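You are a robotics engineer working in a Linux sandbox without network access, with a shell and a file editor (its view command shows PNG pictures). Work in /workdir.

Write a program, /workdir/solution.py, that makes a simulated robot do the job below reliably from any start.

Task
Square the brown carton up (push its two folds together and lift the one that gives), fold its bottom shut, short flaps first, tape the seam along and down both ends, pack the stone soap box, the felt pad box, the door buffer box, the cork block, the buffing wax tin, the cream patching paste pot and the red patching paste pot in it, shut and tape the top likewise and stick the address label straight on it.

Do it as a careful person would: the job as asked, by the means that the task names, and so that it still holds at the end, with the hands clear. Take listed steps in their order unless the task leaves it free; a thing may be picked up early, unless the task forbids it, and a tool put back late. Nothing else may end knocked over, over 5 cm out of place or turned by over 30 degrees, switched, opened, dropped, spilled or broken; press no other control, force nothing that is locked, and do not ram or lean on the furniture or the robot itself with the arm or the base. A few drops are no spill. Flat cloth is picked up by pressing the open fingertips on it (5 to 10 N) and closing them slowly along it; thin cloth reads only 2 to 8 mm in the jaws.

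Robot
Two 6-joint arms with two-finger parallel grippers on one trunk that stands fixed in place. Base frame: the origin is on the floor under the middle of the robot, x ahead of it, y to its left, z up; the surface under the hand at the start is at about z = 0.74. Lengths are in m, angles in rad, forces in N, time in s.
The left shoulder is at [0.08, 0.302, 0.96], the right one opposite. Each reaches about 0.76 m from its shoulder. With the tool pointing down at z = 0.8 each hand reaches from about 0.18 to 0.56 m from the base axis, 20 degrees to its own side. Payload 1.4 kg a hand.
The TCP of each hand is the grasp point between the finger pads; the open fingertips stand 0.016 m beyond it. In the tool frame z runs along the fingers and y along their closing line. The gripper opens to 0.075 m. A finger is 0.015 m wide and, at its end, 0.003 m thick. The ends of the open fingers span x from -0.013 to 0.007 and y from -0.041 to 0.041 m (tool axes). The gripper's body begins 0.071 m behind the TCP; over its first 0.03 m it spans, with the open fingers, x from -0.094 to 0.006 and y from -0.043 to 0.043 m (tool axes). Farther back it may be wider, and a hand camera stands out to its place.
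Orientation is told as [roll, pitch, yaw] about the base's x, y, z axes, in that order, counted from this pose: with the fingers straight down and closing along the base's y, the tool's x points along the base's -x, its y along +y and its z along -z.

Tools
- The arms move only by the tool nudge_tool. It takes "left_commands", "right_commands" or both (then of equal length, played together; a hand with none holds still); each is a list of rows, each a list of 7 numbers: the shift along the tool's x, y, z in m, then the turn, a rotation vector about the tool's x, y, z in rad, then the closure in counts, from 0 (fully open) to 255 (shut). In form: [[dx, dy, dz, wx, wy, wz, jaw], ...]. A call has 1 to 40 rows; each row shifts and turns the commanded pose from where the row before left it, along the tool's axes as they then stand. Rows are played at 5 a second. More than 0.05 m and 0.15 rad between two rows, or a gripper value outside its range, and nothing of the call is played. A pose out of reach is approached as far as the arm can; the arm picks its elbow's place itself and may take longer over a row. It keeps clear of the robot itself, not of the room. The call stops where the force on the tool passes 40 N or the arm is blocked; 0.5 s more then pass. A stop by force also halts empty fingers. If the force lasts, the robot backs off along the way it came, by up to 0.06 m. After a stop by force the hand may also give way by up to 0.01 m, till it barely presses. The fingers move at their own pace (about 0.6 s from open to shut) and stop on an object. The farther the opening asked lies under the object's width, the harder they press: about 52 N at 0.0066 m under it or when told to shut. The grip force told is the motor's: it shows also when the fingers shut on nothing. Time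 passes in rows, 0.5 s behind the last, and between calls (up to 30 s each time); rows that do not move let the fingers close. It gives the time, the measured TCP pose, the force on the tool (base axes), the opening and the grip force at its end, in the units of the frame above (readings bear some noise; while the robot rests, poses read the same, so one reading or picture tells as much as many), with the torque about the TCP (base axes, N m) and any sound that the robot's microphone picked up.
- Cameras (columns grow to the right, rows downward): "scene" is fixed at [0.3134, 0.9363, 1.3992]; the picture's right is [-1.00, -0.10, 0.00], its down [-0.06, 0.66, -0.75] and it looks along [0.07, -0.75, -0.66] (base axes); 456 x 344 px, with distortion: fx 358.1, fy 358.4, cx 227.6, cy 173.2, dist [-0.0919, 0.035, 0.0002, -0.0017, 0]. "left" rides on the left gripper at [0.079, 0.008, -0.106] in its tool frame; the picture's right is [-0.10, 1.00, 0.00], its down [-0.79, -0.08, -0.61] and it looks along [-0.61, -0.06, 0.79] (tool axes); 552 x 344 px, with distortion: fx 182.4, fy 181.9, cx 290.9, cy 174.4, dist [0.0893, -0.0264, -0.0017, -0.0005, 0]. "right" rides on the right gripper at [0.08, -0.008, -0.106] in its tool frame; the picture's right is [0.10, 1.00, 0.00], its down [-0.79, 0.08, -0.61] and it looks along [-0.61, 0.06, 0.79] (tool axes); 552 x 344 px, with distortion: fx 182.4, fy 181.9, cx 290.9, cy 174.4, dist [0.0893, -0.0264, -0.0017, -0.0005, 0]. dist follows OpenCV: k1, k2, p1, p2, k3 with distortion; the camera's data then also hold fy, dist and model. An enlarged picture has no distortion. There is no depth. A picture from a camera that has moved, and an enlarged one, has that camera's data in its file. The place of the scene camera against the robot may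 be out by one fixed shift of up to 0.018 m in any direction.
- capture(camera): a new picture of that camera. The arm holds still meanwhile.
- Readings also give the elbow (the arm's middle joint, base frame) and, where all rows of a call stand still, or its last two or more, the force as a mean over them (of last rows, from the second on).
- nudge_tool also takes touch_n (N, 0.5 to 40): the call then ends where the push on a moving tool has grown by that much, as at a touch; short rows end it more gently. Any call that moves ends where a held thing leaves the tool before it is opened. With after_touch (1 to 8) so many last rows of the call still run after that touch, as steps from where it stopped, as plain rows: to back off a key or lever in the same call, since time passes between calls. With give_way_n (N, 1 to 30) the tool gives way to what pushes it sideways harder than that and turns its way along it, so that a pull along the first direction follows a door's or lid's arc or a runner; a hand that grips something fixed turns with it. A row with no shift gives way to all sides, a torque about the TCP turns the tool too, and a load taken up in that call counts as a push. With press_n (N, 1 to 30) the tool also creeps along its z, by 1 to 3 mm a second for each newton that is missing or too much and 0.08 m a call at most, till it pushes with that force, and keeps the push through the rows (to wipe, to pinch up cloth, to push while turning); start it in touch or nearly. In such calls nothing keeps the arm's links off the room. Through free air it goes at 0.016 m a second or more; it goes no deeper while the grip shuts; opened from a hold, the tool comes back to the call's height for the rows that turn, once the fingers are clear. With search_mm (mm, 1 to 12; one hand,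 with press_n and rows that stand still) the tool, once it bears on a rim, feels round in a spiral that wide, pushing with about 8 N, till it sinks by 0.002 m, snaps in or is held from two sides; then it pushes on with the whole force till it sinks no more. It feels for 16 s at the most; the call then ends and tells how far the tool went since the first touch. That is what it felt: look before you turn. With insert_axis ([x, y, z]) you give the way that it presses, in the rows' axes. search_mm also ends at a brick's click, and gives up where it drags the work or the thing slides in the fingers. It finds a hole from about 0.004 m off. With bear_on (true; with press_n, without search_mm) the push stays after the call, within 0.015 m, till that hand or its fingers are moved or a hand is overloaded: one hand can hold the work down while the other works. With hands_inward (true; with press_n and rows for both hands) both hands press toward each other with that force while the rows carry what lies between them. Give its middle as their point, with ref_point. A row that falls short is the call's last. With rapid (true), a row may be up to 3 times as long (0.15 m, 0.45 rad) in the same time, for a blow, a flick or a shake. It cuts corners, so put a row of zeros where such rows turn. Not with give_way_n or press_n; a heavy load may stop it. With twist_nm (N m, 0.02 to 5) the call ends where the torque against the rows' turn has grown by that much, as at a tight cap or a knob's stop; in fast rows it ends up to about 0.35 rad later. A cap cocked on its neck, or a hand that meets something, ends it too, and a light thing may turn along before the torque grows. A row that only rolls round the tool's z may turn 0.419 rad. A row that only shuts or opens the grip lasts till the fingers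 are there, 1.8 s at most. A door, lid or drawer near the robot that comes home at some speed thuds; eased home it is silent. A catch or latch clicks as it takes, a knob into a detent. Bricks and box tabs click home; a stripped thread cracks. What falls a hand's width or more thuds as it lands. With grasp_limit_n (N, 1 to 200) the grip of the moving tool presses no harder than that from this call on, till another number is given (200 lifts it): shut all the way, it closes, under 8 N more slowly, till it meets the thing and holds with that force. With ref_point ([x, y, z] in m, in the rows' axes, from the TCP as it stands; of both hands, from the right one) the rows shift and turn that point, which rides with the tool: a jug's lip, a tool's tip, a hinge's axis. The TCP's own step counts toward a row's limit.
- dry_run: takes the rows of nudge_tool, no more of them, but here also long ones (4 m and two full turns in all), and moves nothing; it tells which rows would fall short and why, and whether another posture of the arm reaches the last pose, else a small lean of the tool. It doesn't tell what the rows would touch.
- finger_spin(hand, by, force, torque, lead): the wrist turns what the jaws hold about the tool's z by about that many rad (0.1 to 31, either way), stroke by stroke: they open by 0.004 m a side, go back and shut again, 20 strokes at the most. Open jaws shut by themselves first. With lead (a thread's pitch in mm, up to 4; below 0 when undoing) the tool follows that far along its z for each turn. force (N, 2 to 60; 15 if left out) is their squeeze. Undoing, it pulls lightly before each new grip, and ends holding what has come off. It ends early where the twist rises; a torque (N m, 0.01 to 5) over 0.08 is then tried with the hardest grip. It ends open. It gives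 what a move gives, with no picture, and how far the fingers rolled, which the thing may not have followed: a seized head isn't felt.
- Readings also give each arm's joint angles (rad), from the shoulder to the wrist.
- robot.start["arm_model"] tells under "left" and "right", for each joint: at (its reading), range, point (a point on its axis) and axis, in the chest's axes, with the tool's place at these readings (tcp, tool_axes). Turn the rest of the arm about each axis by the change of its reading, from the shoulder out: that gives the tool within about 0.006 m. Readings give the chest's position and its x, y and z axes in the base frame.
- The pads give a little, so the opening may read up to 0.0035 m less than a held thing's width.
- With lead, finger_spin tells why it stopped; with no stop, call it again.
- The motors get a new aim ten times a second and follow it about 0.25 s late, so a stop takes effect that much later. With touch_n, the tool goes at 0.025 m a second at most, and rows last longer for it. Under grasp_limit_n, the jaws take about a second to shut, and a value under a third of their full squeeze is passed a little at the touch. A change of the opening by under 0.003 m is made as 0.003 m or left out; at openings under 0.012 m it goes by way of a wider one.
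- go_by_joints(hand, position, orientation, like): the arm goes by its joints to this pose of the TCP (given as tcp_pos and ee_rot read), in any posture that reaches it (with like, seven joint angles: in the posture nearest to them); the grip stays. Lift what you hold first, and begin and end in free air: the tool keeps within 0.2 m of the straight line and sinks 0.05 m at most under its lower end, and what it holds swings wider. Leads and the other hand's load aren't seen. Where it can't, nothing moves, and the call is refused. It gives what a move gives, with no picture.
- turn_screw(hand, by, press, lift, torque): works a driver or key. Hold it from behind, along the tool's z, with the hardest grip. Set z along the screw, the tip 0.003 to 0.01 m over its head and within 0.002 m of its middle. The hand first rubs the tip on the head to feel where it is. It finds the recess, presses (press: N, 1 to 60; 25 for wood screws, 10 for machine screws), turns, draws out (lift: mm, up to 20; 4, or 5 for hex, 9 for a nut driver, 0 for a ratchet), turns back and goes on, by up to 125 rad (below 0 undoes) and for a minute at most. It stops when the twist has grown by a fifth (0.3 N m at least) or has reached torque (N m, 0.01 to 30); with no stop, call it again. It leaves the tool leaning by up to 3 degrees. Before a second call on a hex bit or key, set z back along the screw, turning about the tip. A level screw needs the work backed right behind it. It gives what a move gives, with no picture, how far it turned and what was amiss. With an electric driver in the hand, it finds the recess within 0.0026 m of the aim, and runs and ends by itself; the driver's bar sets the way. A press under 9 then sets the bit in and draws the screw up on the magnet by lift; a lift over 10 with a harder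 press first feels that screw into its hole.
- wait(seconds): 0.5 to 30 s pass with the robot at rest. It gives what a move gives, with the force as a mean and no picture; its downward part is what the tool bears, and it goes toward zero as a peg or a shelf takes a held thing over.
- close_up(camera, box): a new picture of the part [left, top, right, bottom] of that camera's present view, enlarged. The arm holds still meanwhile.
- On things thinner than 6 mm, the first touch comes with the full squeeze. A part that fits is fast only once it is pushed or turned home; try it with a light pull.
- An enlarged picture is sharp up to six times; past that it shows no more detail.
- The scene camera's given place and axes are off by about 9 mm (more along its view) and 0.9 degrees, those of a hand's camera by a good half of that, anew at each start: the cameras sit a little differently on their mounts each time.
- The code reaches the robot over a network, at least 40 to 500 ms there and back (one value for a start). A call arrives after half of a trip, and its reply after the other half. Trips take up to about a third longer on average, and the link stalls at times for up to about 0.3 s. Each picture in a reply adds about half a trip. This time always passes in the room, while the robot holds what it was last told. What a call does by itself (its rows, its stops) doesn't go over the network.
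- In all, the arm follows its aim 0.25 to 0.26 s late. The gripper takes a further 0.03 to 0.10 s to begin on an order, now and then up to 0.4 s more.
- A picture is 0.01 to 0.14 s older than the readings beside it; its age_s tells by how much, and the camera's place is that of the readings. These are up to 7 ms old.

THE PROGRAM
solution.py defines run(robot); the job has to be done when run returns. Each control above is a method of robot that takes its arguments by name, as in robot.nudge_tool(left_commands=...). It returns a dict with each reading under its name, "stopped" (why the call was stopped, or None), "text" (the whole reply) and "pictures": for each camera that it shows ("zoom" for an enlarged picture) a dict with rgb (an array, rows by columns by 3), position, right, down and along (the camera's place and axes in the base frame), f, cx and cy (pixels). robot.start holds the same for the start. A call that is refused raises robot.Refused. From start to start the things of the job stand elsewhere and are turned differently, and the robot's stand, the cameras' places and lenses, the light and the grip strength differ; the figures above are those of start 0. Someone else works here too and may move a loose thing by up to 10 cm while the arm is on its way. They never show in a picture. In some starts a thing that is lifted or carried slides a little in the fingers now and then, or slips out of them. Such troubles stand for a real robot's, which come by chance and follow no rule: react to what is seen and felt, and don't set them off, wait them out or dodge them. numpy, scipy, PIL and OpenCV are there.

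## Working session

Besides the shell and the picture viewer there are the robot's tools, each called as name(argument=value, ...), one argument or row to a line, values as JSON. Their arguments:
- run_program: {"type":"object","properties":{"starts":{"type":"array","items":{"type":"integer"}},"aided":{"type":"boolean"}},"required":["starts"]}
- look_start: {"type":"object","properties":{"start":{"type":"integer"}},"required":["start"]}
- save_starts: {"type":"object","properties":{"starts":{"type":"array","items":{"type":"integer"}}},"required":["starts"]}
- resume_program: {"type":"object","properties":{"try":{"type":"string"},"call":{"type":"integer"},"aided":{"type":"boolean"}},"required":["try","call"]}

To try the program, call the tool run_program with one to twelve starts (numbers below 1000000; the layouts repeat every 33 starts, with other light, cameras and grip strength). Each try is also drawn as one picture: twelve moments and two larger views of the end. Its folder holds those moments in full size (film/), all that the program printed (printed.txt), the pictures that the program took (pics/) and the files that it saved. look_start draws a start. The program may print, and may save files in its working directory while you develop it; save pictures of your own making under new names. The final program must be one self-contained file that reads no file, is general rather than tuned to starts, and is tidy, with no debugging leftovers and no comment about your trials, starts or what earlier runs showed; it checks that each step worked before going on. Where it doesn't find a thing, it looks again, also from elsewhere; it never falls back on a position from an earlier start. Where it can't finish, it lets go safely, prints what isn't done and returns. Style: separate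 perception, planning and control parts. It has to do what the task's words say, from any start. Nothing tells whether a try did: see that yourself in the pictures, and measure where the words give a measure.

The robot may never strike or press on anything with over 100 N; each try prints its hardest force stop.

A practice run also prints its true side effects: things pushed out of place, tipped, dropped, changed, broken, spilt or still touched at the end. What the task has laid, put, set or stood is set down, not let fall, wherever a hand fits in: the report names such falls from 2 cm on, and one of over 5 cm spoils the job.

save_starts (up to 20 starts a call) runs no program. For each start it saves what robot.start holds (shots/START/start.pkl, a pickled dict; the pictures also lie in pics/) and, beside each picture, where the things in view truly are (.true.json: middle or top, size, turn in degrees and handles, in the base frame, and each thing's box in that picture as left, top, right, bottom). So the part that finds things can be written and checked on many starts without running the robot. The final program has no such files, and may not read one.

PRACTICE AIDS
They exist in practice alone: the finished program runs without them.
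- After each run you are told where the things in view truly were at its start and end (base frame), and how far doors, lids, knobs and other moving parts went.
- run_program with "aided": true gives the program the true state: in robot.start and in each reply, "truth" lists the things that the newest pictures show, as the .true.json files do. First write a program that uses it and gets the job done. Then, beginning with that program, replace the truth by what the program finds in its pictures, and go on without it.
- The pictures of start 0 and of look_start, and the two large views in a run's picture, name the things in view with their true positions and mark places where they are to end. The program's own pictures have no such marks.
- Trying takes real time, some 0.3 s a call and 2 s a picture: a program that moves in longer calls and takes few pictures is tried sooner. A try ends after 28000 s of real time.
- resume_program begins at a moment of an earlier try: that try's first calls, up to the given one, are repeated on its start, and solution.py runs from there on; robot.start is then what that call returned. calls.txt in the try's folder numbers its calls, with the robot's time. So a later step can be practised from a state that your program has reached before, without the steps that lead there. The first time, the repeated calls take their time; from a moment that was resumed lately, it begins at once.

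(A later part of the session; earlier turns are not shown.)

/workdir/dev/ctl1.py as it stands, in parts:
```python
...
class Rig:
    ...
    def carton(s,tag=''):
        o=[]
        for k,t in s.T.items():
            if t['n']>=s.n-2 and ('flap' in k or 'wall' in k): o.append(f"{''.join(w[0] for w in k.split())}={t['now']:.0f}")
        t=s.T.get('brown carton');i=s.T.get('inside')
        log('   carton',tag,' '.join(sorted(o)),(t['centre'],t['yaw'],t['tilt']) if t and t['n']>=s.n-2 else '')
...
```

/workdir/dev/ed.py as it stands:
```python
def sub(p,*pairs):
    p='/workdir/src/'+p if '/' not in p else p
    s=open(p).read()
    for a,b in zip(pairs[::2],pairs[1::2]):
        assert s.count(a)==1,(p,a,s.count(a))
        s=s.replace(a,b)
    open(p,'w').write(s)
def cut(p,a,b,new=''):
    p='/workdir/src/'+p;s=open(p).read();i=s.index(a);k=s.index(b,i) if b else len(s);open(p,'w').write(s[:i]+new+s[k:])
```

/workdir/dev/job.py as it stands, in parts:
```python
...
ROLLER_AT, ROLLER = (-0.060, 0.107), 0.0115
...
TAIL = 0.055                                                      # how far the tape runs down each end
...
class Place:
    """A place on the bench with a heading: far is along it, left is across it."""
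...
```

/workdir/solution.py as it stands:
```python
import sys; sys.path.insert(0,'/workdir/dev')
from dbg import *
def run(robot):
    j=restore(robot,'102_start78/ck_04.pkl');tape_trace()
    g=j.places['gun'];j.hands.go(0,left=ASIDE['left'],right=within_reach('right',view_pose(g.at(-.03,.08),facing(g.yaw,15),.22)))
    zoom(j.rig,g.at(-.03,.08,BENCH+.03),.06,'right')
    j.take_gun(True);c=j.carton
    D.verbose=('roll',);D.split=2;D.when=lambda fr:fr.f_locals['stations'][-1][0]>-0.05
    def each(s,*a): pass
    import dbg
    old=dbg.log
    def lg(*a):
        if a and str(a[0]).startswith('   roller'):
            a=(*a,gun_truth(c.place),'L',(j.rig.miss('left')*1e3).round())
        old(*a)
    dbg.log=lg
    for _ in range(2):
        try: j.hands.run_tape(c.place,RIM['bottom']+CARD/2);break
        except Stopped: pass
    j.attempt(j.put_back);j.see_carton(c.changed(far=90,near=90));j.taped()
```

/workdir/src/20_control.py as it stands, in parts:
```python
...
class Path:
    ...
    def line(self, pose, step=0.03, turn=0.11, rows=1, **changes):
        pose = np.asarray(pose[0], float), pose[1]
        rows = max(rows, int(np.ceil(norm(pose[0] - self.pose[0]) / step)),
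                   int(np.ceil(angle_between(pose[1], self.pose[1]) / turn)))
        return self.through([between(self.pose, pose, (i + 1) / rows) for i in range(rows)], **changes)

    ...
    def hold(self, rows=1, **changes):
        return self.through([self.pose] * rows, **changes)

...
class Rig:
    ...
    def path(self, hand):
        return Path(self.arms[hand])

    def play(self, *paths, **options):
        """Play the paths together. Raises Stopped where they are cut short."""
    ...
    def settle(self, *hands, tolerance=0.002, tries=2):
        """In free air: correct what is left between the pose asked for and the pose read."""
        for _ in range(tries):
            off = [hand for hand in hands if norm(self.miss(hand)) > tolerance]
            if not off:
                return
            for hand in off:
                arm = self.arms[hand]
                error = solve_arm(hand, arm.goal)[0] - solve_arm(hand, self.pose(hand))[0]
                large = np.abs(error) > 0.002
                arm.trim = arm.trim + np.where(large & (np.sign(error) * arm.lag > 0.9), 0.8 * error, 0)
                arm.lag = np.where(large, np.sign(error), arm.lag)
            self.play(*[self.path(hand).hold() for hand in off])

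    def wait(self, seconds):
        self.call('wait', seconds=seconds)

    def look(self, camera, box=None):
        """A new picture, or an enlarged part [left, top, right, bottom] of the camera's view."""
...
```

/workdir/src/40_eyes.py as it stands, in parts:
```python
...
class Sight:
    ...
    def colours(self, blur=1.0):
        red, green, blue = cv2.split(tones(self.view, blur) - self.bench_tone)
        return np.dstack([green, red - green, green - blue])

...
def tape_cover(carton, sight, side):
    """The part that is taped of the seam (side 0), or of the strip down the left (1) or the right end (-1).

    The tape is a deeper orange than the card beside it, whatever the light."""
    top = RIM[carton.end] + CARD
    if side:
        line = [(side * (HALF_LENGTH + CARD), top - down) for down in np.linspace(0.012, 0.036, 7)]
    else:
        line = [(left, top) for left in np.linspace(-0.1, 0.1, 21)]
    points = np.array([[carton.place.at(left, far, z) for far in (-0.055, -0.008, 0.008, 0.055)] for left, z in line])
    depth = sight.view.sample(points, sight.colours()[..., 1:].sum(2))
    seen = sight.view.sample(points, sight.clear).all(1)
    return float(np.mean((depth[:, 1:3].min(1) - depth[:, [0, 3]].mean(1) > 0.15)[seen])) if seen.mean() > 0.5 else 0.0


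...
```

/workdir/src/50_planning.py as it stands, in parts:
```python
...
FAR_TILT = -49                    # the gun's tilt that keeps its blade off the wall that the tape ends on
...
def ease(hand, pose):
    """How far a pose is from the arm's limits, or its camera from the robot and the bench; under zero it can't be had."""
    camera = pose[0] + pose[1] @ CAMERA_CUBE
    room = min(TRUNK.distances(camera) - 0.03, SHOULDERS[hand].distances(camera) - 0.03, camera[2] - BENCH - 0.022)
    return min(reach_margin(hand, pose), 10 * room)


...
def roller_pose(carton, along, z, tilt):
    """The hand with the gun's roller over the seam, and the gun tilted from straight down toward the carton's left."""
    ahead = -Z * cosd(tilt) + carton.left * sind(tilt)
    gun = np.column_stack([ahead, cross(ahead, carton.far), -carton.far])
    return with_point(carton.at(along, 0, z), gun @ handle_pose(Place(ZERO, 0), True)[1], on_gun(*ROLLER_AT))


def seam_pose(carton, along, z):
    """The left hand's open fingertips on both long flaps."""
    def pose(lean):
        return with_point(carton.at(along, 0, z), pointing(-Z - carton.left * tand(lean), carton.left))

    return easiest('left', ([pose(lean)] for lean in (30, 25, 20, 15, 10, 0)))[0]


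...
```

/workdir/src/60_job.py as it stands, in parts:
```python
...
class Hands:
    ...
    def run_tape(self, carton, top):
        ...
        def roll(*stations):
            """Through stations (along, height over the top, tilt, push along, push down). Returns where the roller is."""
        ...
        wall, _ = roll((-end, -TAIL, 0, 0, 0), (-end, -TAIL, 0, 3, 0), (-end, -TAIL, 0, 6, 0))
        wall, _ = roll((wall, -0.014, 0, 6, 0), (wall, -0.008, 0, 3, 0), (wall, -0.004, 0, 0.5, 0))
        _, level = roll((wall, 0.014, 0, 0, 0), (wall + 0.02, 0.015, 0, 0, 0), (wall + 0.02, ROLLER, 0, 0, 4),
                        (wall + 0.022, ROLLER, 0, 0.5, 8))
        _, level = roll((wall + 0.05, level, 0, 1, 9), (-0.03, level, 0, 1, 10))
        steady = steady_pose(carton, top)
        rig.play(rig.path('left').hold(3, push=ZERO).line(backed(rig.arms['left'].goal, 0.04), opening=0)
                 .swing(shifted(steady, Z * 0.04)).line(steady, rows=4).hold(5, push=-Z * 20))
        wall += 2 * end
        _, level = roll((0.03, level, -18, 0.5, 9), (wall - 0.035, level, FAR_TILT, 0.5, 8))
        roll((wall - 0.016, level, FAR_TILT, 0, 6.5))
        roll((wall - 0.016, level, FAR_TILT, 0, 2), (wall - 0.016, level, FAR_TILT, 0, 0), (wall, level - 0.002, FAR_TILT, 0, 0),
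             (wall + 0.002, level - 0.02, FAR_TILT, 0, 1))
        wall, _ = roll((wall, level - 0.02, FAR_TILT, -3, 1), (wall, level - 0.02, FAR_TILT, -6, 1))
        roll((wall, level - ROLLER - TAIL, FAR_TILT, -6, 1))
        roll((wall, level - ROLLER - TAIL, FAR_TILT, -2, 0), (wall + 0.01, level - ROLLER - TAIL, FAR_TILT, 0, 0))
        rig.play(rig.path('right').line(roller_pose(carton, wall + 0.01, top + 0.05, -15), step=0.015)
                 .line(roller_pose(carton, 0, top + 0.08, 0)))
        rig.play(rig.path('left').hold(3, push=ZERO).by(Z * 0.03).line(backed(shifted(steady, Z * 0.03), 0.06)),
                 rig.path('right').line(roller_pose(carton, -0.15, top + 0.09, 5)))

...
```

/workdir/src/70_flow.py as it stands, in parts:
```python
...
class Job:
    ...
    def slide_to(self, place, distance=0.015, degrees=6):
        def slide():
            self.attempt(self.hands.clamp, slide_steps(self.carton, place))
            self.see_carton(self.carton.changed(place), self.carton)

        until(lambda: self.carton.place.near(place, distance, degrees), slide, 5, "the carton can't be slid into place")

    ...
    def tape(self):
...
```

```bash
cd /workdir; cat dev/dbg.py; cat dev/q.sh dev/l.sh; cat dev/build.py
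```

```text
import time,pickle,os,sys,json,traceback
import job
from job import *
np.set_printoptions(precision=4,suppress=True,linewidth=200)
_log=[None]
def log(*a):
    if _log[0] is None: _log[0]=open('log.txt','a')
    print(*a,file=_log[0],flush=True)
class D: cv=[];sounds=True;n=0;T={};all=[];tag='';keep=True;verbose=False;split=0;strict=True;when=lambda fr:True;fix=(.009,.001,1.2)
_call=Rig.call;_look=Rig.look;_play=Rig.play
def note(r):
    for t in r.get('truth',[]):
        t=dict(t)
        for k in ('centre','top'):
            if k in t: t[k]=(about_z(rad(D.fix[2]))@t[k]+[D.fix[0],D.fix[1],0]).round(4).tolist()
        if 'yaw' in t: t['yaw']+=D.fix[2]
        D.T[t['name'].replace('brown carton ','')]=dict(t,n=D.n)
    if 'truth' in r: D.all=r['truth']
def call(s,tool,**k):
    r=_call(s,tool,**k);D.n+=1;note(r)
    for l in r.get('text','').split('\n'):
        if l and ':' not in l[:45] and 'joints allow' not in l and tool not in('capture','close_up'): log(f'    #{D.n} NOTE',l)
    if r.get('heard') and D.sounds and set(str(r['heard']).replace(',','').split())-{'rip'}: log(f'    #{D.n} heard',r['heard'])
    return r
def look(s,camera,box=None):
    v=_look(s,camera,box)
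    if D.keep:
        os.makedirs('v',exist_ok=True);nm=f"v/{D.n:03d}_{camera[0]}{'z' if box is not None else ''}_{sys._getframe(2).f_code.co_name[:8]}"
        cv2.imwrite(nm+'.png',v.rgb[...,::-1]);pickle.dump((v,D.all),open(nm+'.pkl','wb'));v.name=nm
    return v
def caller():
    fr=sys._getframe(2)
    while fr.f_code.co_name in('each','go','attempt','<listcomp>','settle','<lambda>'): fr=fr.f_back
    return fr
def play(s,*paths,**k):
    fr=caller();tag=fr.f_code.co_name
    for p in paths:
        m=min(reach_margin(p.hand,r[0]) for r in p.rows)
        if m<0: log('  !! margin',tag,fr.f_lineno,p.hand,round(m,2),[np.degrees(solve_arm(p.hand,r[0])[0]).round() for r in p.rows if reach_margin(p.hand,r[0])==m][0])
    n=max(len(p.rows) for p in paths)
    if D.split and n>2*D.split and D.verbose and tag in D.verbose and D.when(fr) and sys._getframe(1).f_code.co_name!='go':
        import copy
        for i in range(0,n,D.split):
            qs=[copy.copy(p) for p in paths]
            for q in qs: q.rows=q.rows[i:i+D.split] or q.rows[-1:]
            _play(s,*qs,**k)
            if tag=='roll':
                L=fr.f_locals;p,R=s.pose('right');q=p+R@on_gun(*ROLLER_AT)-L['carton'].centre
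                log('   roller %.0f %.0f %.0f'%(q@L['carton'].left*1e3,q@L['carton'].far*1e3,(q[2]+BENCH-L['top'])*1e3),s.reply.get('heard'),np.round(s.reply['right_wrist_force']))
            else: D.each(s,f' .{i+D.split}',[p.hand for p in paths])
        return
    try: _play(s,*paths,**k)
    except Stopped as e:
        log(f'  STOP #{D.n} {tag}:{fr.f_lineno}',str(e)[:150]);show(s,'   ',[p.hand for p in paths]);raise
    if tag=='push_folds':
        L=fr.f_locals
        if 'at_fold' not in L: D.pf=['z%.1f'%(s.miss('right')[2]*1e3)]
        elif s.arms['right'].push.any(): D.pf.append('%s s%.0f'%((s.miss('right')*1e3).round().astype(int),L['span']()*1e3))
    if tag=='roll' and 'top' in fr.f_locals:
        L=fr.f_locals;p,R=s.pose('right');q=p+R@on_gun(*ROLLER_AT)-L['carton'].centre
        tag='roll %.0f %.0f %.0f'%(q@L['carton'].left*1e3,q@L['carton'].far*1e3,(q[2]+BENCH-L['top'])*1e3)
    if D.verbose is True or D.verbose and tag.split()[0] in D.verbose and D.when(fr): show(s,tag,[p.hand for p in paths],True)
D.each=lambda *a:show(*a)
Rig.call=call;Rig.look=look;Rig.play=play
def state():
    o=[]
    for k,t in D.T.items():
        if t['n']>=D.n and 'now' in t and abs(t['now'])>2.5 and 'wall' not in k and not('bottom' in k and abs(t['now']-90)<1): o.append(f"{''.join(w[0] for w in k.split())}={t['now']:.0f}")
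    if any(k.endswith('wall') and t['n']>=D.n for k,t in D.T.items()) and abs(shear())>3: o.append(f'W={90-shear():.1f}')
    t=D.T.get('brown carton')
    if t and t['n']>=D.n: o.append(f"|{[round(x*1000) for x in t['centre']]} y{t['yaw']:.0f} t{t['tilt']}")
    return ' '.join(sorted(o))
def show(g,tag='',hands=HANDS,st=True):
    o=f"#{D.n} t={g.reply['clock']:.0f} {tag}"
    for h in hands:
        p,R=g.pose(h)
        o+=f" {h[0].upper()}{(p*1000).round().astype(int).tolist()} e{(g.miss(h)*1000).round().astype(int).tolist()} F{np.round(g.reply[h+'_wrist_force']).astype(int).tolist()} w{g.width(h)*1000:.0f}"
    log((o+(' '+state() if st else '')).replace(', ',','))
def ckpt(obj,name):
    g=obj if isinstance(obj,Rig) else obj.rig
    rb,rp=g.robot,g.reply;g.robot=None;g.reply={k:v for k,v in rp.items() if k!='pictures'}
    pickle.dump((obj,D.n,D.T,D.all,D.fix),open(f'ck_{name}.pkl','wb'));g.robot,g.reply=rb,rp
    log('CKPT',name,'call',D.n,'t',rp['clock'])
def restore(robot,path):
    obj,D.n,D.T,D.all,D.fix=pickle.load(open('/workdir/runs/'+path,'rb'))
    (obj if isinstance(obj,Rig) else obj.rig).robot=robot
    return remap(obj)
def shear():
    ws=[(v['n'],v['now'] if 'back' not in k else 180-v['now']) for k,v in D.T.items() if k.endswith('wall')]
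    return 90-max(ws)[1]
def t_flat():
    t=D.T['brown carton'];return Place(t['centre'],t['yaw']+90)
def t_lying():
    t=D.T['brown carton'];p=Place(t['centre'],wrap(t['yaw']+90,180));return Place(p.at(-0.0765*sind(shear())),p.yaw)
def t_stand():
    t=D.T['brown carton'];sh=shear();a=wrap(t['yaw']+90,180);fr=np.array(t['centre']);i=np.array(D.T['inside']['top'])
    s=np.sign((i-fr)@heading(a));return Place(fr+s*0.0765*heading(a-sh),a-sh/2)
def t_gun():
    t=D.T['red tape gun'];p=Place(t['centre'],t['yaw']);return Place(p.at(0.008,0.033),p.yaw)
def zoom(g,point,half,cam='scene'):
    v=g.lenses[cam] if cam=='scene' else g.look(cam)
    u=v.project(np.array(point,float));r=half*v.lens[0,0]/norm(point-v.position);H,W=v.rgb.shape[:2]
    return g.look(cam,[max(0,u[0]-r*1.3),max(0,u[1]-r),min(W,u[0]+r*1.3),min(H,u[1]+r)])
def edge(c,d): return Place(c.at(0,d),c.yaw)
def t_up():
    t=D.T['brown carton'];a=t['yaw']+90
    return Place(np.array(t['centre'])-.0765*heading(a-shear()*0),a)
def fmt(p): return '(%.0f,%.0f,%.1f)'%(p.centre[0]*1e3,p.centre[1]*1e3,p.yaw)
def tplace(t): return Place(about_z(rad(D.fix[2]))@t['centre']+[D.fix[0],D.fix[1],0],t['yaw']+D.fix[2]+90*(t['size'][0]<t['size'][1]))
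def t_inside(c):
    o=[]
    for t in D.all:
        if any(w in t['name'] for w in('box','pot','tin','cork')):
            p=about_z(rad(D.fix[2]))@t['centre']+[D.fix[0],D.fix[1],0]-c.centre
            if norm(p[:2])<.13: o.append('%s(%.0f,%.0f,%.0f y%.0f t%d)'%(t['name'][:4],p@c.left*1e3,p@c.far*1e3,(p[2]-t['size'][2]/2)*1e3,wrap(t['yaw']+D.fix[2]-c.yaw-90*(t['size'][0]>=t['size'][1]),180),t['tilt']))
    return ' '.join(o)
def align(j):
    "rigid shift from truth to the robot's frame, from the goods as found"
    a,b=[],[]
    for g in GOODS[:5]:
        if g.name in D.T: a.append(D.T[g.name]['centre']);b.append(j.places[g].centre)
    if 'red tape gun' in D.T: a.append(t_gun().centre);b.append(j.places['gun'].centre)
    if len(a)<3: return
    a,b=np.array(a)[:,:2],np.array(b)[:,:2];ca,cb=a.mean(0),b.mean(0);H=(a-ca).T@(b-cb);th=np.arctan2(H[0,1]-H[1,0],H[0,0]+H[1,1])
    R=about_z(th)[:2,:2];sh=cb-R@ca;D.fix=(*sh,np.degrees(th));D.T={}
    log('fix',np.round(D.fix,4),'res',(np.linalg.norm(a@R.T+sh-b,axis=1)*1e3).round())
def wrapm(cls,name,before=None,after=None):
    f=getattr(cls,name)
    def w(s,*a,**k):
        if before: before(s,*a,**k)
        r=f(s,*a,**k)
        if after: after(s,r,*a,**k)
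        return r
    w.__name__=name;setattr(cls,name,w)
def t_carton(c):
    try:
        t=D.T['brown carton']
        if t['n']<D.n-1: return '?'
        if c.lying: p=Place(t['centre'],c.place.yaw+wrap(t['yaw']+90-c.place.yaw,180));q=p.centre-c.place.centre
        else:
            a=c.place.yaw+wrap(t['yaw']+90-c.place.yaw,180);q=np.array(t['centre'])-c.place.centre;s=np.sign(q@c.place.far);p=Place(t['centre'],a);q=q-s*.0765*p.far
        return 'err(%.0f,%.0f,%.1f)'%(q@c.place.left*1e3,q@c.place.far*1e3,p.yaw-c.place.yaw)
    except Exception as e: return repr(e)
_fc=job.fit_carton
def fc(carton,sights,*a):
    c,f=_fc(carton,sights,*a);D.fits.append(f'{f.score:.2f}/e{f.edges:.2f}/v{f.in_view:.2f}')
    if D.keep and hasattr(sights[0].view,'name'): pickle.dump((carton,a,c,[x.view.name for x in sights],[x.bench_tone for x in sights],D.T,D.fix),open(f'v/fit_{D.n:03d}_{len(D.fits)}.pk','wb'))
    return c,f
D.fits=[];job.fit_carton=fc
def after_see(j,r,*a,**k):
    c=j.carton
    log(f"#{D.n} t={j.rig.reply['clock']:.0f} see<{sys._getframe(2).f_code.co_name}",c.end,'lying'*c.lying,fmt(c.place),' '.join(f'{k[0]}{v:.0f}' for k,v in c.angles.items() if v),*D.fits,t_carton(c),state());D.fits=[]
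wrapm(Job,'see_carton',None,after_see)
_fit=job.fit;_fn=job.fit_near
def report(f):
    fr=sys._getframe(2);n=fr.f_code.co_name;L=fr.f_locals
    if n=='still_there': log(f"#{D.n} still {str(L['thing'])[:9]} {f.score:.2f}/v{f.in_view:.2f}",fmt(f.place),'d%.0f,%.0f z%.0f'%(norm(f.place.centre-L['old'].centre)*1e3,f.place.yaw-L['old'].yaw,f.rise*1e3))
    if n in('in_slot','label_lies'): log(f"#{D.n} {n} {f.score:.2f}/v{f.in_view:.2f}",'d%.0f,%.0f'%(norm(f.place.centre-L['place'].centre)*1e3,f.place.yaw-L['place'].yaw))
    if n=='take_label': log(f"#{D.n} feeder {f.score:.2f} tilt",L['tilt'],'skew',L['skew'])
    return f
job.fit=lambda *a:report(_fit(*a));job.fit_near=lambda *a:report(_fn(*a))
_tc=job.tape_cover
def tc(c,s,side):
    r=_tc(c,s,side);D.cv.append(round(r,2))
    if side==-1: log(f'#{D.n} cover',D.cv);D.cv=[]
    if D.keep: pickle.dump((c,[s.view.name],[s.bench_tone]),open(f'v/cover_{D.n:03d}_{s.view.camera[0]}.pk','wb'))
    return r
job.tape_cover=tc
wrapm(Job,'search',lambda j,t:log(f'#{D.n} SEARCH',t),lambda j,r,t:log(f'#{D.n}  found',r,fmt(j.places[t]) if t in j.places else 'gone'))
wrapm(Hands,'back_off',lambda h:log(f'#{D.n} back_off'))
wrapm(Hands,'push_folds',None,lambda h,r,f:log(f'#{D.n} push_folds',round(h.fold_rise,4),bool(r),*D.pf,state()))
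wrapm(Hands,'lift_good',None,lambda h,r,g,p:log(f'#{D.n} lift',g.good.name[:9],r,'w%.0f'%(h.rig.width('left')*1e3),'turn%d p%d r%d a%d s%d'%(g.turn,g.pitch,g.roll,g.askew,g.shift*1e3)))
wrapm(Hands,'lift_gun',None,lambda h,r,*a:log(f'#{D.n} lift gun',r,'w%.0f'%(h.rig.width('right')*1e3)))
STEPS='survey make_room square_up stand_up fold_shut tape turn_over pack fold_shut tape put_gun_back stick_label'.split()
def steps(robot,first=0,last=99,ck=None):
    "run steps first..last of the job with a checkpoint after each"
    if ck: j=restore(robot,ck)
    else: D.fix=(0,0,0);note(robot.start);j=Job(robot)
    for i,nm in list(enumerate(STEPS))[first:last+1]:
        keep=D.keep;D.keep=keep and i>0
        try: j.carry_out(getattr(j,nm))
        except Exception as e:
            log('FAILED',i,nm,repr(e),''.join(traceback.format_tb(e.__traceback__)[-3:])[-500:] if not isinstance(e,Trouble) else '',*D.fits);D.fits=[];j.rig.look('scene');j.let_go();return j
        D.keep=keep
        if i==0: align(j);log(*[str(t)[:5]+fmt(p) for t,p in j.places.items()],'bench',fmt(j.bench))
        if nm=='pack': log(t_inside(j.carton.place))
        ckpt(j,f'{i:02d}')
    if last>=11: j.let_go()
    return j
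def clamp_each(s,tag,hs):
    t=D.T['brown carton'];yaw=t['yaw']+90;tl=t['tilt'];c=np.array(t['centre'])
    ax=-heading(yaw)*cosd(tl)+Z*sind(tl);up=heading(yaw)*sind(tl)+Z*cosd(tl);lf=heading(yaw+90)
    log(tag,*[(np.array([ax,up,lf])@(s.tip(h)-c)*1e3).round().astype(int) for h in HANDS],*[(s.miss(h)*1e3).round().astype(int) for h in HANDS],*[np.round(s.reply[h+'_wrist_force']).astype(int) for h in HANDS],state())
def remap(j):
    by={g.name:g for g in GOODS}
    for d in(j.places,j.hands.blocks):
        for k in list(d):
            if isinstance(k,Good): d[by[k.name]]=d.pop(k)
    return j
def flap_trace():
    "log each increment of a long flap fold against the true carton"
    def each(s,*paths,**k):
        fr=sys._getframe(1);r=play(s,*paths,**k);M=fr.f_locals;L=fr.f_back.f_locals
        if fr.f_code.co_name=='bend' and 'short' in L and not L['short']:
            keep=D.keep;D.keep=False;s.look('scene');D.keep=keep
            t=D.T['brown carton'];c=L['carton'].place;a=c.yaw+wrap(t['yaw']+90-c.yaw,180);q=np.array(t['centre'])-c.centre
            p=Place(np.array(t['centre'])-np.sign(q@c.far)*.0765*heading(a),a);rim=RIM[L['carton'].end]
            def rel(h):
                v=s.tip(h)-p.centre;x=.0765-v@p.far*SIDE[h];z=v[2]+BENCH-rim
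                return 'r%.0f a%.0f'%(np.hypot(x,z)*1e3,np.degrees(np.arctan2(x,z)))
            log(f'#{D.n}','aim',round(M['target']),'slid %.0f %.0f %.0f'%((p.centre-c.centre)@c.left*1e3,(p.centre-c.centre)@c.far*1e3,p.yaw-c.yaw),
                *[f"{h[0].upper()} {rel(h)} e{L['flaps'][h].effort:.2f}" for h in HANDS],*[x for x in state().split('|')[0].split() if x[0] in 'bf'])
        return r
    Rig.play=each
wrapm(Hands,'tug',None,lambda h,r,w:log(f'#{D.n} tug'))
_em=Hands.emptied
def em(h,hand):
    if sys._getframe(1).f_code.co_name=='put_in': log(f'#{D.n} put',(h.rig.miss(hand)*1e3).round().astype(int))
    return _em(h,hand)
Hands.emptied=em
def spoil(end,lag):
    "make the first long flap fold of this end leave one flap behind"
    b=Hands.bend
    def once(h,flaps,lead,slack):
        L=sys._getframe(1).f_locals
        if L['short'] or L['carton'].end!=end: return b(h,flaps,lead,slack)
        Hands.bend=b;log('SPOIL',end,lag);o=HANDS[lag=='left']
        for f in flaps.values(): f.full_turn=58
        b(h,flaps,lead,slack)
        h.rig.play(h.along(lag,flaps[lag],[50,40,30,20],[.7,.4,.1,0]),h.along(o,flaps[o],[55,55,60,65],[.7,.5,.4,.4]))
        h.rig.play(h.rig.path(o).line(flaps[o].touch(92)[0],rows=8,push=-Z*9));flaps[lag].aimed=20;flaps[o].aimed=92
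    Hands.bend=once
def start_no(): return int(re.search(r'start(\d+)',os.getcwd())[1]) if 'start' in os.getcwd() else None
def spoil_raise(at):
    "let go of the walls once at this angle"
    r=Hands.raise_walls
    def once(h,flat,at_fold,first):
        Hands.raise_walls=r;rig=h.rig;log('SPOIL raise',at)
        left,right=rig.path('left'),rig.path('right')
        for angle in range(50,at+1,5):
            squeeze=np.interp(angle,[45,60,90],[6,4,2.5]);left.hold(push=-Z*2-flat.left*squeeze);right.through([at_fold(angle)],push=flat.left*squeeze-Z*2)
        rig.play(left.hold(3,push=ZERO).hold(3).by(flat.left*.05+Z*.1),right.hold(1,push=ZERO).by(Z*.04,rows=3))
    Hands.raise_walls=once
def gun_truth(c):
    T={t['name']:t for t in D.all}
    if 'red tape gun' not in T or 'brown carton' not in T: return '?'
    g,t=T['red tape gun'],T['brown carton'];a=c.yaw+wrap(t['yaw']+90-c.yaw,180);far=heading(a);left=heading(a+90)
    mid=np.array(t['centre']);sg=np.sign((about_z(rad(D.fix[2]))@mid+[D.fix[0],D.fix[1],0]-c.centre)@far);mid=mid-sg*.0765*far
    top=t['centre'][2]+.0505+.0035
    f=lambda p:np.array([(p-mid)@left,p[2]-top]);C,H=f(np.array(g['centre'])),f(np.array(g['handles'][0]))
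    d=C-H;tilt=np.degrees(np.arctan2(d[0],-d[1]));o=[]
    for s in (1,):
        tl=tilt+s*10.7;ah=np.array([sind(tl),-cosd(tl)]);lf=np.array([cosd(tl),sind(tl)])*-s
        o.append((tl,(C+.140*ah-.052*lf)*1e3))
    return ' | '.join('tilt %.1f roller %.0f %.0f'%(tl,*r) for tl,r in o)+' across %.0f'%((np.array(g['centre'])-mid)@far*1e3)
def tape_trace():
    p=Rig.play
    def each(s,*paths,**k):
        fr=sys._getframe(1);r=p(s,*paths,**k)
        if fr.f_code.co_name=='roll':
            L=fr.f_locals;pos,R=s.pose('right');q=pos+R@on_gun(*ROLLER_AT)-L['carton'].centre
            if D.tape_look and gun_truth(L['carton'])=='?': kp=D.keep;D.keep=False;s.look('scene');D.keep=kp
            log(f'#{D.n} aim %.0f %.0f p%.0f d%.0f'%(L['stations'][-1][0]*1e3,L['stations'][-1][1]*1e3,*L['stations'][-1][3:]),'read %.0f %.0f %.0f'%(q@L['carton'].left*1e3,(q[2]+BENCH-L['top'])*1e3,q@L['carton'].far*1e3),gun_truth(L['carton']))
        return r
    Rig.play=each
D.tape_look=True
#!/bin/bash
for d in /workdir/runs/${1}_*; do echo "== ${d##*/}"
grep -E -A0 "FAILED|STOP|margin|ston\(|SEARCH|found|SPOIL|push_folds|raise_walls|see<bend bottom lying|tug|thud|lift.*False|cover|label_lies|NOTE$2" $d/log.txt | cut -c1-200; cat $d/printed.txt; done
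#!/bin/bash
# l.sh run [from-checkpoint] [width]
for d in /workdir/runs/${1}_*; do echo "== ${d##*/}"
awk -v c="CKPT $2" 'f||c=="CKPT "{print} index($0,c)==1{f=1}' $d/log.txt | grep -v '^fix\|bench (\|^CKPT' | cut -c1-${3:-170} | uniq; tail -5 $d/printed.txt 2>/dev/null| cut -c1-200; done
import glob,sys
src=''.join(open(f).read() for f in sorted(glob.glob('/workdir/src/*.py')))
open('/workdir/dev/job.py','w').write(src.rstrip()+'\n')
if 'final' in sys.argv: open('/workdir/solution.py','w').write(src.rstrip()+'\n')
```

```bash
cd /workdir/dev; grep -n "FAR_TILT\|stations.tape\|long_flaps\|\.tape" ../src/*.py dryall.py | cut -c1-200; cat ed.py; cat dryall.py
```

```text
../src/50_planning.py:32:FAR_TILT = -49                    # the gun's tilt that keeps its blade off the wall that the tape ends on
../src/50_planning.py:48:        self.tape = Place((0.445 + out / 3 - back / 3, -0.03), 52)
../src/50_planning.py:49:        self.long_flaps = {'top': self.tape, 'bottom': Place(self.tape.centre, 49)}      # bending them turns an empty carton
../src/60_job.py:298:        _, level = roll((0.03, level, -18, 0.5, 9), (wall - 0.035, level, FAR_TILT, 0.5, 8))
../src/60_job.py:299:        roll((wall - 0.016, level, FAR_TILT, 0, 6.5))
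../src/60_job.py:300:        roll((wall - 0.016, level, FAR_TILT, 0, 2), (wall - 0.016, level, FAR_TILT, 0, 0), (wall, level - 0.002, FAR_TILT, 0, 0),
../src/60_job.py:301:             (wall + 0.002, level - 0.02, FAR_TILT, 0, 1))
../src/60_job.py:302:        wall, _ = roll((wall, level - 0.02, FAR_TILT, -3, 1), (wall, level - 0.02, FAR_TILT, -6, 1))
../src/60_job.py:303:        roll((wall, level - ROLLER - TAIL, FAR_TILT, -6, 1))
../src/60_job.py:304:        roll((wall, level - ROLLER - TAIL, FAR_TILT, -2, 0), (wall + 0.01, level - ROLLER - TAIL, FAR_TILT, 0, 0))
../src/70_flow.py:333:        self.fold(LONG_FLAPS, (self.stations.long_flaps[self.carton.end],), 92, 4, 52, 35)
../src/70_flow.py:337:            self.slide_to(self.stations.tape, 0.03, 10)
../src/70_flow.py:347:        until(lambda: self.carton.is_shut() and self.taped(), lay_tape, 3, "the tape doesn't lie along the seam and down both ends")
../src/70_flow.py:409:             ('stand it up', job.stand_up), ('fold its bottom shut', job.fold_shut), ('tape the bottom', job.tape),
../src/70_flow.py:411:             ('tape the top', job.tape), ('put the tape gun back', job.put_gun_back), ('stick the label on', job.stick_label)]
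dryall.py:44:job.tape_cover=lambda *a:1
dryall.py:60:        for f in(j.make_room,j.square_up,j.stand_up,j.fold_shut,j.tape,j.turn_over,j.pack,j.fold_shut,j.tape,j.put_gun_back,j.stick_label,lambda:j.hands.go(**ASIDE)):
def sub(p,*pairs):
    p='/workdir/src/'+p if '/' not in p else p
    s=open(p).read()
    for a,b in zip(pairs[::2],pairs[1::2]):
        assert s.count(a)==1,(p,a,s.count(a))
        s=s.replace(a,b)
    open(p,'w').write(s)
def cut(p,a,b,new=''):
    p='/workdir/src/'+p;s=open(p).read();i=s.index(a);k=s.index(b,i) if b else len(s);open(p,'w').write(s[:i]+new+s[k:])
from dbg_old import *
from s_tape import full,body
from s_gun import world
from s_d2 import goods
from lay import layout
import copy,collections
BOARD={0:(.677,.025,-5),1:(.729,.078,0),2:(.735,.099,-1.3),3:(.728,-.159,.3),4:(.709,.064,1.6),5:(.719,.075,-2.8),6:(.626,-.13,11.2),7:(.769,.103,2.7),8:(.746,-.039,5.1),9:(.73,-.088,.9),10:(.82,.085,2)}
RIG=pickle.load(open('/workdir/runs/083_start33/ck_survey.pkl','rb'))[0].rig
class W: rows=0;bad=None;job=None;width=0
def dplay(s,*paths,**k):
    fr=sys._getframe(1)
    while fr.f_code.co_name in('go','attempt','<listcomp>','<lambda>'): free=True;fr=fr.f_back
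    free=sys._getframe(1).f_code.co_name=='go' and fr.f_code.co_name!='see_carton'
    n=max(len(p.rows) for p in paths);hh=bd=cl=9;W.rows+=n+4;H=W.job.hands;who=''
    for i in range(n):
        for p in paths:
            a=s.arms[p.hand];a.goal,a.opening,a.push=p.rows[min(i,len(p.rows)-1)]
        if i%2 and i<n-1: continue
        hull={h:np.vstack([hand_hull(s.arms[h].opening),H.held[h].hull if h in H.held else np.zeros((0,4))]) for h in HANDS}
        b=[full(h,s.arms[h].goal,hull[h]) for h in HANDS]
        hh=min(hh,(cdist(b[0][0],b[1][0])-b[0][1][:,None]-b[1][1]).min());bd=min(bd,*[body(m[:-2],r[:-2]) for m,r in b])
        for h,(m,r) in zip(HANDS,b):
            if h in [p.hand for p in paths]:
                for nm,B in H.blocks.items():
                    if free and 0<i<n-1 or nm=='board' or (nm in GOODS and fr.f_code.co_name not in('lift_good','set_down','put_in','carry_good')) or (nm in('gun','label') and fr.f_code.co_name not in('lift_gun','take','peel_label','set_down')):
                        d=(B.distances(m)-r).min()
                        if d<cl: cl,who=d,str(nm)[:8]
    m=min(reach_margin(p.hand,r[0]) for p in paths for r in p.rows);key=f'{fr.f_code.co_name}:{fr.f_lineno}'
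    for nm,v,lim in(('reach',m,.03),('hands',hh,.012),('body',bd,.005),('hit '+who,cl,-.002)):
        if v<lim: W.bad[key+' '+nm]=min(W.bad.get(key+' '+nm,9),round(float(v),3))
Rig.play=dplay;Rig.pose=lambda s,h:s.arms[h].goal;Rig.wait=lambda s,t:setattr(W,'rows',W.rows+5*t)
def width(s,h):
    L=sys._getframe(1).f_locals;n=sys._getframe(1).f_code.co_name
    return L['grasp'].span if n=='lift_good' else .022 if n=='lift_gun' else s.arms[h].opening
Rig.width=width
def st(s,t,*a,**k):
    f=F();f.place=s.places[t];return f
Job.still_there=st
job.in_slot=lambda *a:True
Job.label_lies=lambda s,a,d,g:d<.04
job.fit=lambda *a:F()
class E:
    look=lambda *a:None
job.tape_cover=lambda *a:1
class F: score=edges=1;rise=0;beats=lambda *a:False
job.fit_carton=lambda c,*a:(c,F)
def dry(s,stop=None):
    L,gun,bench=world(s);_,c,a=layout(s)
    if not c[:2].any(): c,a=np.array([.5,.09,.74]),-28
    j=Job.__new__(Job);j.rig=copy.deepcopy(RIG);j.hands=Hands(j.rig);j.places={};j.carton=j.gun_spot=j.gun_home=None;j.rig.robot=None;bench=Bench(bench.centre,bench.yaw);j.eyes=E();j.bench=bench;W.job=j;W.bad={};W.rows=0
    for h in HANDS: j.rig.arms[h].goal=REST[h];j.rig.arms[h].push=ZERO
    b=BOARD.get(s)
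    if b: j.hands.blocks['board']=Board(Place(b[:2],b[2]))
    j.stations=Stations(bench,j.hands.blocks['board'].front if b else 9)
    for t,p in {**goods(s),'gun':gun,'label':L,'flat':Place(c,a).moved(-FLAT_WALL)}.items(): j.note(t,p)
    t=time.time();o=''
    for g in GOODS:
        if g not in j.places: j.note(g,Place([.5,.6-.07*len(o)],0));o+='?'
    try:
        for f in(j.make_room,j.square_up,j.stand_up,j.fold_shut,j.tape,j.turn_over,j.pack,j.fold_shut,j.tape,j.put_gun_back,j.stick_label,lambda:j.hands.go(**ASIDE)):
            f()
            if f.__name__==stop: break
    except Trouble as e: o+=' TROUBLE '+str(e)
    return j,o+' %ds cpu%.0f'%(W.rows/5,time.time()-t)
if __name__=='__main__':
    seen={}
    for s in map(int,sys.argv[1:]):
        j,o=dry(s);new={k:v for k,v in W.bad.items() if k not in seen or v<seen[k]-.004};seen.update(new)
        print(s,o,fmt(j.gun_spot) if getattr(j,'gun_spot',0) else '',new,flush=True)
```

```bash
cd /workdir/dev; cat > /tmp/e1.py <<'EOF'
from ed import *
sub('50_planning.py',
"""FAR_TILT = -49                    # the gun's tilt that keeps its blade off the wall that the tape ends on
""","""FAR_TILT = -49                    # the gun's tilt at the end of the seam
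""",
"""        self.tape = Place((0.445 + out / 3 - back / 3, -0.03), 52)
        self.long_flaps = {'top': self.tape, 'bottom': Place(self.tape.centre, 49)}      # bending them turns an empty carton
""","""        self.tape = {end: Place((0.445 + out / 3 - back / 3, -0.03), yaw) for end, yaw in (('bottom', 49), ('top', 46))}
""",
"""def seam_pose(carton""","""def wall_tilt(carton, top):
    \"\"\"The gun's tilt down the wall that the tape ends on: as great as the arm allows, to keep the blade off that wall.\"\"\"
    return next((tilt for tilt in (-58, -55, -52) if ease('right', roller_pose(carton, 0.135, top - TAIL, tilt)) > 0.03), FAR_TILT)


def seam_pose(carton""")
cut('60_job.py',"        wall += 2 * end\n","        rig.play(rig.path('right').line(roller_pose(carton, wall + 0.01, top + 0.05",
"""        wall, tilt = wall + 2 * end, wall_tilt(carton, top)
        _, level = roll((0.03, level, -18, 0.5, 9), (wall - 0.04, level, FAR_TILT, 0.5, 8))
        roll((wall - 0.024, level, FAR_TILT, 0, 7))
        roll((wall - 0.024, level, FAR_TILT, 0, 2), (wall - 0.024, level, FAR_TILT, 0, 0), (wall, level, tilt, 0, 0),
             (wall + 0.002, level - 0.02, tilt, 0, 1))
        wall, _ = roll((wall, level - 0.02, tilt, -3, 1), (wall, level - 0.02, tilt, -6, 1))
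        roll((wall, level - ROLLER - TAIL, tilt, -6, 1))
        roll((wall, level - ROLLER - TAIL, tilt, -2, 0), (wall + 0.01, level - ROLLER - TAIL, tilt, 0, 0))
""")
sub('70_flow.py',"(self.stations.long_flaps[self.carton.end],)","(self.stations.tape[self.carton.end],)",
"self.slide_to(self.stations.tape, 0.03, 10)","self.slide_to(self.stations.tape[self.carton.end], 0.025, 9)",
"lay_tape, 3,","lay_tape, 4,")
sub('40_eyes.py',"sight.colours()[..., 1:].sum(2))","sight.colours()[..., 1])","mean(1) > 0.15)[seen]","mean(1) > 0.065)[seen]",
"The tape is a deeper orange than the card beside it","The tape is redder than the card beside it")
sub('20_control.py',"""            self.play(*[self.path(hand).hold() for hand in off])
""","""            try:
                self.play(*[self.path(hand).hold() for hand in off])
            except Stopped as stop:
                if 'blocked' not in str(stop):          # friction alone can keep an arm from so short a way
                    raise
""")
EOF
PYTHONPATH=. python3 /tmp/e1.py; python3 build.py; grep -h "STOP" ../runs/10[2-5]_*/log.txt | cut -c1-220; (python3 dryall.py 0 3 6 10 & python3 dryall.py 1 2 8 12 & python3 dryall.py 13 14 15 17 & wait)
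```

```text
  STOP #365 carry_good:2352 stopped in row 11 (left hand): the force on the tool passed its limit at 40 N (the readings are from after the stop); the commanded pose is now the me
  STOP #427 search:2278 stopped in row 2 (left hand): the force on the tool passed its limit at 40 N (the readings are from after the stop); the commanded pose is now the mea
  STOP #160 run_tape:2083 stopped in row 2 (right hand): the arm was blocked; the commanded pose is now the measured one
  STOP #161 run_tape:2083 stopped in row 2 (right hand): the arm was blocked; the commanded pose is now the measured one
  STOP #199 run_tape:2080 what the right hand held has left it
  STOP #200 run_tape:2080 what the right hand held has left it
  STOP #201 set_down:1844 what the right hand held has left it
1  744s cpu8 (305,-420,70.0) {'roll:2083 hands': 0.008, 'roll:2083 body': 0.0, 'press_label:2131 hands': -0.013}
13  792s cpu8 (320,-345,40.0) {'roll:2083 hands': 0.008, 'roll:2083 body': 0.0, 'press_label:2131 hands': -0.013}
0  784s cpu8 (305,-390,70.0) {'roll:2083 hands': 0.008, 'roll:2083 body': 0.0, 'lay_label:2136 hands': 0.009, 'press_label:2131 hands': -0.013}
14  793s cpu7 (395,-390,60.0) {}
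2  781s cpu8 (380,-390,60.0) {}
3  807s cpu9 (305,-375,40.0) {}
15  823s cpu9 (395,-405,60.0) {}
6  799s cpu8 (275,-390,60.0) {}
8  821s cpu9 (410,-420,70.0) {'lay_label:2136 hands': 0.009}
17  788s cpu7 (380,-390,60.0) {}
12  772s cpu7 (380,-405,70.0) {}
10  773s cpu8 (410,-540,40.0) {'lay_label:2136 hands': 0.004, 'press_label:2131 hands': -0.02}
```

```bash
cd /workdir/dev; python3 - <<'EOF'
from ed import *
sub('20_control.py',"# friction alone can keep an arm from so short a way","# a correction that the arm can't make is left out")
EOF
python3 build.py; grep -v "^fix" ../runs/102_start74/log.txt | cut -c1-200 | sed -n 1,40p; echo; grep -v "^fix" ../runs/102_start76/log.txt | cut -c1-200 | sed -n 8,30p; grep -A12 "CKPT 01" ../runs/099_start73/log.txt | cut -c1-200
```

```text
label(582,-417,-26.9) stone(358,386,-12.0) gun(538,-248,7.9) cream(493,274,0.0) red p(702,313,0.0) felt (623,492,-24.9) cork (423,494,-16.1) buffi(370,248,0.0) door (574,273,-88.9) flat(468,10,5.1) be
CKPT 00 call 49 t 68.8
#51 still gun 1.13/v0.88 (538,-250,7.4) d2,-0 z0
#56 lift gun True w22
#62 still gun 1.14/v0.85 (412,-405,70.1) d2,0 z0
#67 still door buff 0.99/v1.00 (577,271,-91.1) d4,-2 z0
#72 lift door buff True w39 turn0 p16 r0 a0 s0
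#79 still buffing w 0.92/v1.00 (371,248,0.0) d2,0 z0
#83 lift buffing w True w53 turn-9 p16 r0 a0 s0
CKPT 01 call 87 t 178.2
#90 still flat 1.10/v0.86 (468,6,5.9) d4,1 z0
#95 still flat 1.11/v0.85 (469,2,3.3) d19,3 z0
#102 push_folds 0.0 True z-1.8 [-1 -1 -1] s353 [ 4  9 11] s321 W=50.9 |[466, 82, 743] y-86 t0
SPOIL raise 90
#106 t=219 see<raise_walls bottom lying (453,50,-2.3) s-60 0.52/e0.27/v0.89 0.96/e0.60/v0.89 err(64,2,-0.5) W=29.2 |[457, 114, 742] y-93 t0
#116 t=277 see<bend bottom lying (452,50,-1.9) s-68 0.45/e0.21/v0.87 0.89/e0.47/v0.83 err(68,3,-0.9) W=21.1 |[457, 118, 742] y-93 t0
#126 t=333 see<bend bottom lying (452,32,-0.3) s-68 0.43/e0.23/v0.87 0.94/e0.53/v0.82 err(69,1,-0.6) W=20.9 |[454, 101, 742] y-91 t0
#136 t=389 see<bend bottom lying (450,16,1.2) s-68 0.47/e0.24/v0.88 1.04/e0.59/v0.83 err(68,3,-0.0) W=21.0 |[452, 84, 742] y-89 t0
#146 t=445 see<bend bottom lying (452,2,1.9) s-68 0.47/e0.23/v0.90 1.01/e0.57/v0.84 err(69,3,0.2) W=20.4 |[452, 71, 742] y-88 t0
FAILED 2 square_up Trouble("the carton doesn't stay square") 
#147 back_off

#71  found True (707,362,-77.2)
CKPT 01 call 71 t 134.5
#74 still flat 0.82/v0.77 (438,89,7.3) d3,1 z0
#79 still flat 1.16/v0.81 (456,6,-0.1) d21,-0 z0
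#86 push_folds -0.0013 False z-0.4 [-1 27 11] s306 W=2.0 |[457, 65, 742] y-90 t0
#89 still flat 1.13/v0.80 (455,-13,0.5) d18,1 z0
#96 push_folds -0.0013 True z0.4 [ 1 -2 -1] s351 [ 5 14 15] s318 W=53.5 |[458, 66, 742] y-89 t0
SPOIL raise 50
#100 t=196 see<raise_walls bottom lying (446,8,-4.7) s-76 0.46/e0.23/v0.89 1.03/e0.55/v0.81 err(73,3,0.2) W=12.3 |[454, 81, 742] y-94 t0
#110 t=252 see<bend bottom lying (446,-20,-3.0) s-74 0.46/e0.23/v0.89 0.95/e0.47/v0.77 err(75,1,0.5) W=13.2 |[450, 55, 742] y-92 t0
#120 t=306 see<bend bottom lying (443,-45,-2.3) s-76 0.50/e0.26/v0.90 1.07/e0.58/v0.80 err(73,1,-0.2) W=13.3 |[448, 29, 742] y-92 t0
#130 t=362 see<bend bottom lying (443,-69,-2.4) s-76 0.50/e0.26/v0.91 0.99/e0.55/v0.81 err(74,2,-0.1) W=13.4 |[448, 5, 742] y-92 t0
#140 t=415 see<bend bottom lying (444,5,-1.9) s2 0.73/e0.62/v0.92 err(-2,2,0.4) |[446, 3, 742] y-91 t0
CKPT 02 call 140 t 415.3
#150 t=440 see<turn bottom  (448,-2,8.7) s10 0.64/e0.55/v0.83 0.25/e0.24/v0.82 err(-12,3,-0.2) W=98.5 |[377, -24, 866] y-81 t90
CKPT 03 call 150 t 440.5
#168 t=494 see<bend bottom  (454,-6,8.9) l90 r94 0.69/e0.53/v0.88 err(-1,-1,-0.3) lbf=92 rbf=94 |[378, -18, 866] y-81 t90
#177 t=517 see<slide bottom  (455,-27,50.2) l90 r94 0.56/e0.50/v0.86 0.29/e0.23/v0.83 err(-3,-4,0.3) lbf=92 rbf=94 |[406, -91, 866] y-39 t90
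#193 t=547 see<bend bottom  (463,-37,52.7) l90 r94 f60 n50 0.59/e0.55/v0.86 err(8,1,-0.2) bbf=52 fbf=52 lbf=92 rbf=94 |[411, -92, 866] y-37 t90
CKPT 04 call 193 t 546.9
#196 still gun 1.07/v0.84 (425,-500,30.4) d2,-0 z0
#201 lift gun True w22
    #218 heard snap
CKPT 01 call 86 t 171.1
#89 still flat 1.00/v0.90 (507,42,-11.0) d6,1 z0
#94 still flat 1.08/v0.83 (471,2,-2.3) d20,-2 z0
#101 push_folds 0 False z-0.4 [-4 28 10] s305 W=2.0 |[476, 61, 742] y-92 t0
#104 still flat 1.14/v0.80 (470,-21,-0.6) d22,2 z0
#112 push_folds -0.002 False z0.4 [ 3 -1  0] s352 [ 11 -24  -1] s350 W=2.0 |[478, 55, 742] y-91 t0
#115 still flat 1.10/v0.82 (474,-22,-0.6) d4,0 z0
#122 push_folds 0.002 False z-0.2 [-5 29 10] s303 W=2.0 |[477, 36, 742] y-90 t0
#125 still flat 1.10/v0.83 (473,-44,0.9) d22,2 z0
#130 still flat 1.15/v0.80 (467,-25,0.5) d12,1 z0
#137 push_folds -0.001 True z-0.0 [ 2 -2  0] s354 [ 6 10 11] s321 W=51.3 |[470, 55, 742] y-88 t0
FAILED 2 square_up Trouble("the carton can't be made out")  0.50/e0.28/v0.90 0.50/e0.28/v0.90 0.56/e0.31/v0.92 0.55/e0.31/v0.92 0.53/e0.29/v0.87 0.51/e0.27/v0.94
#152 back_off
```

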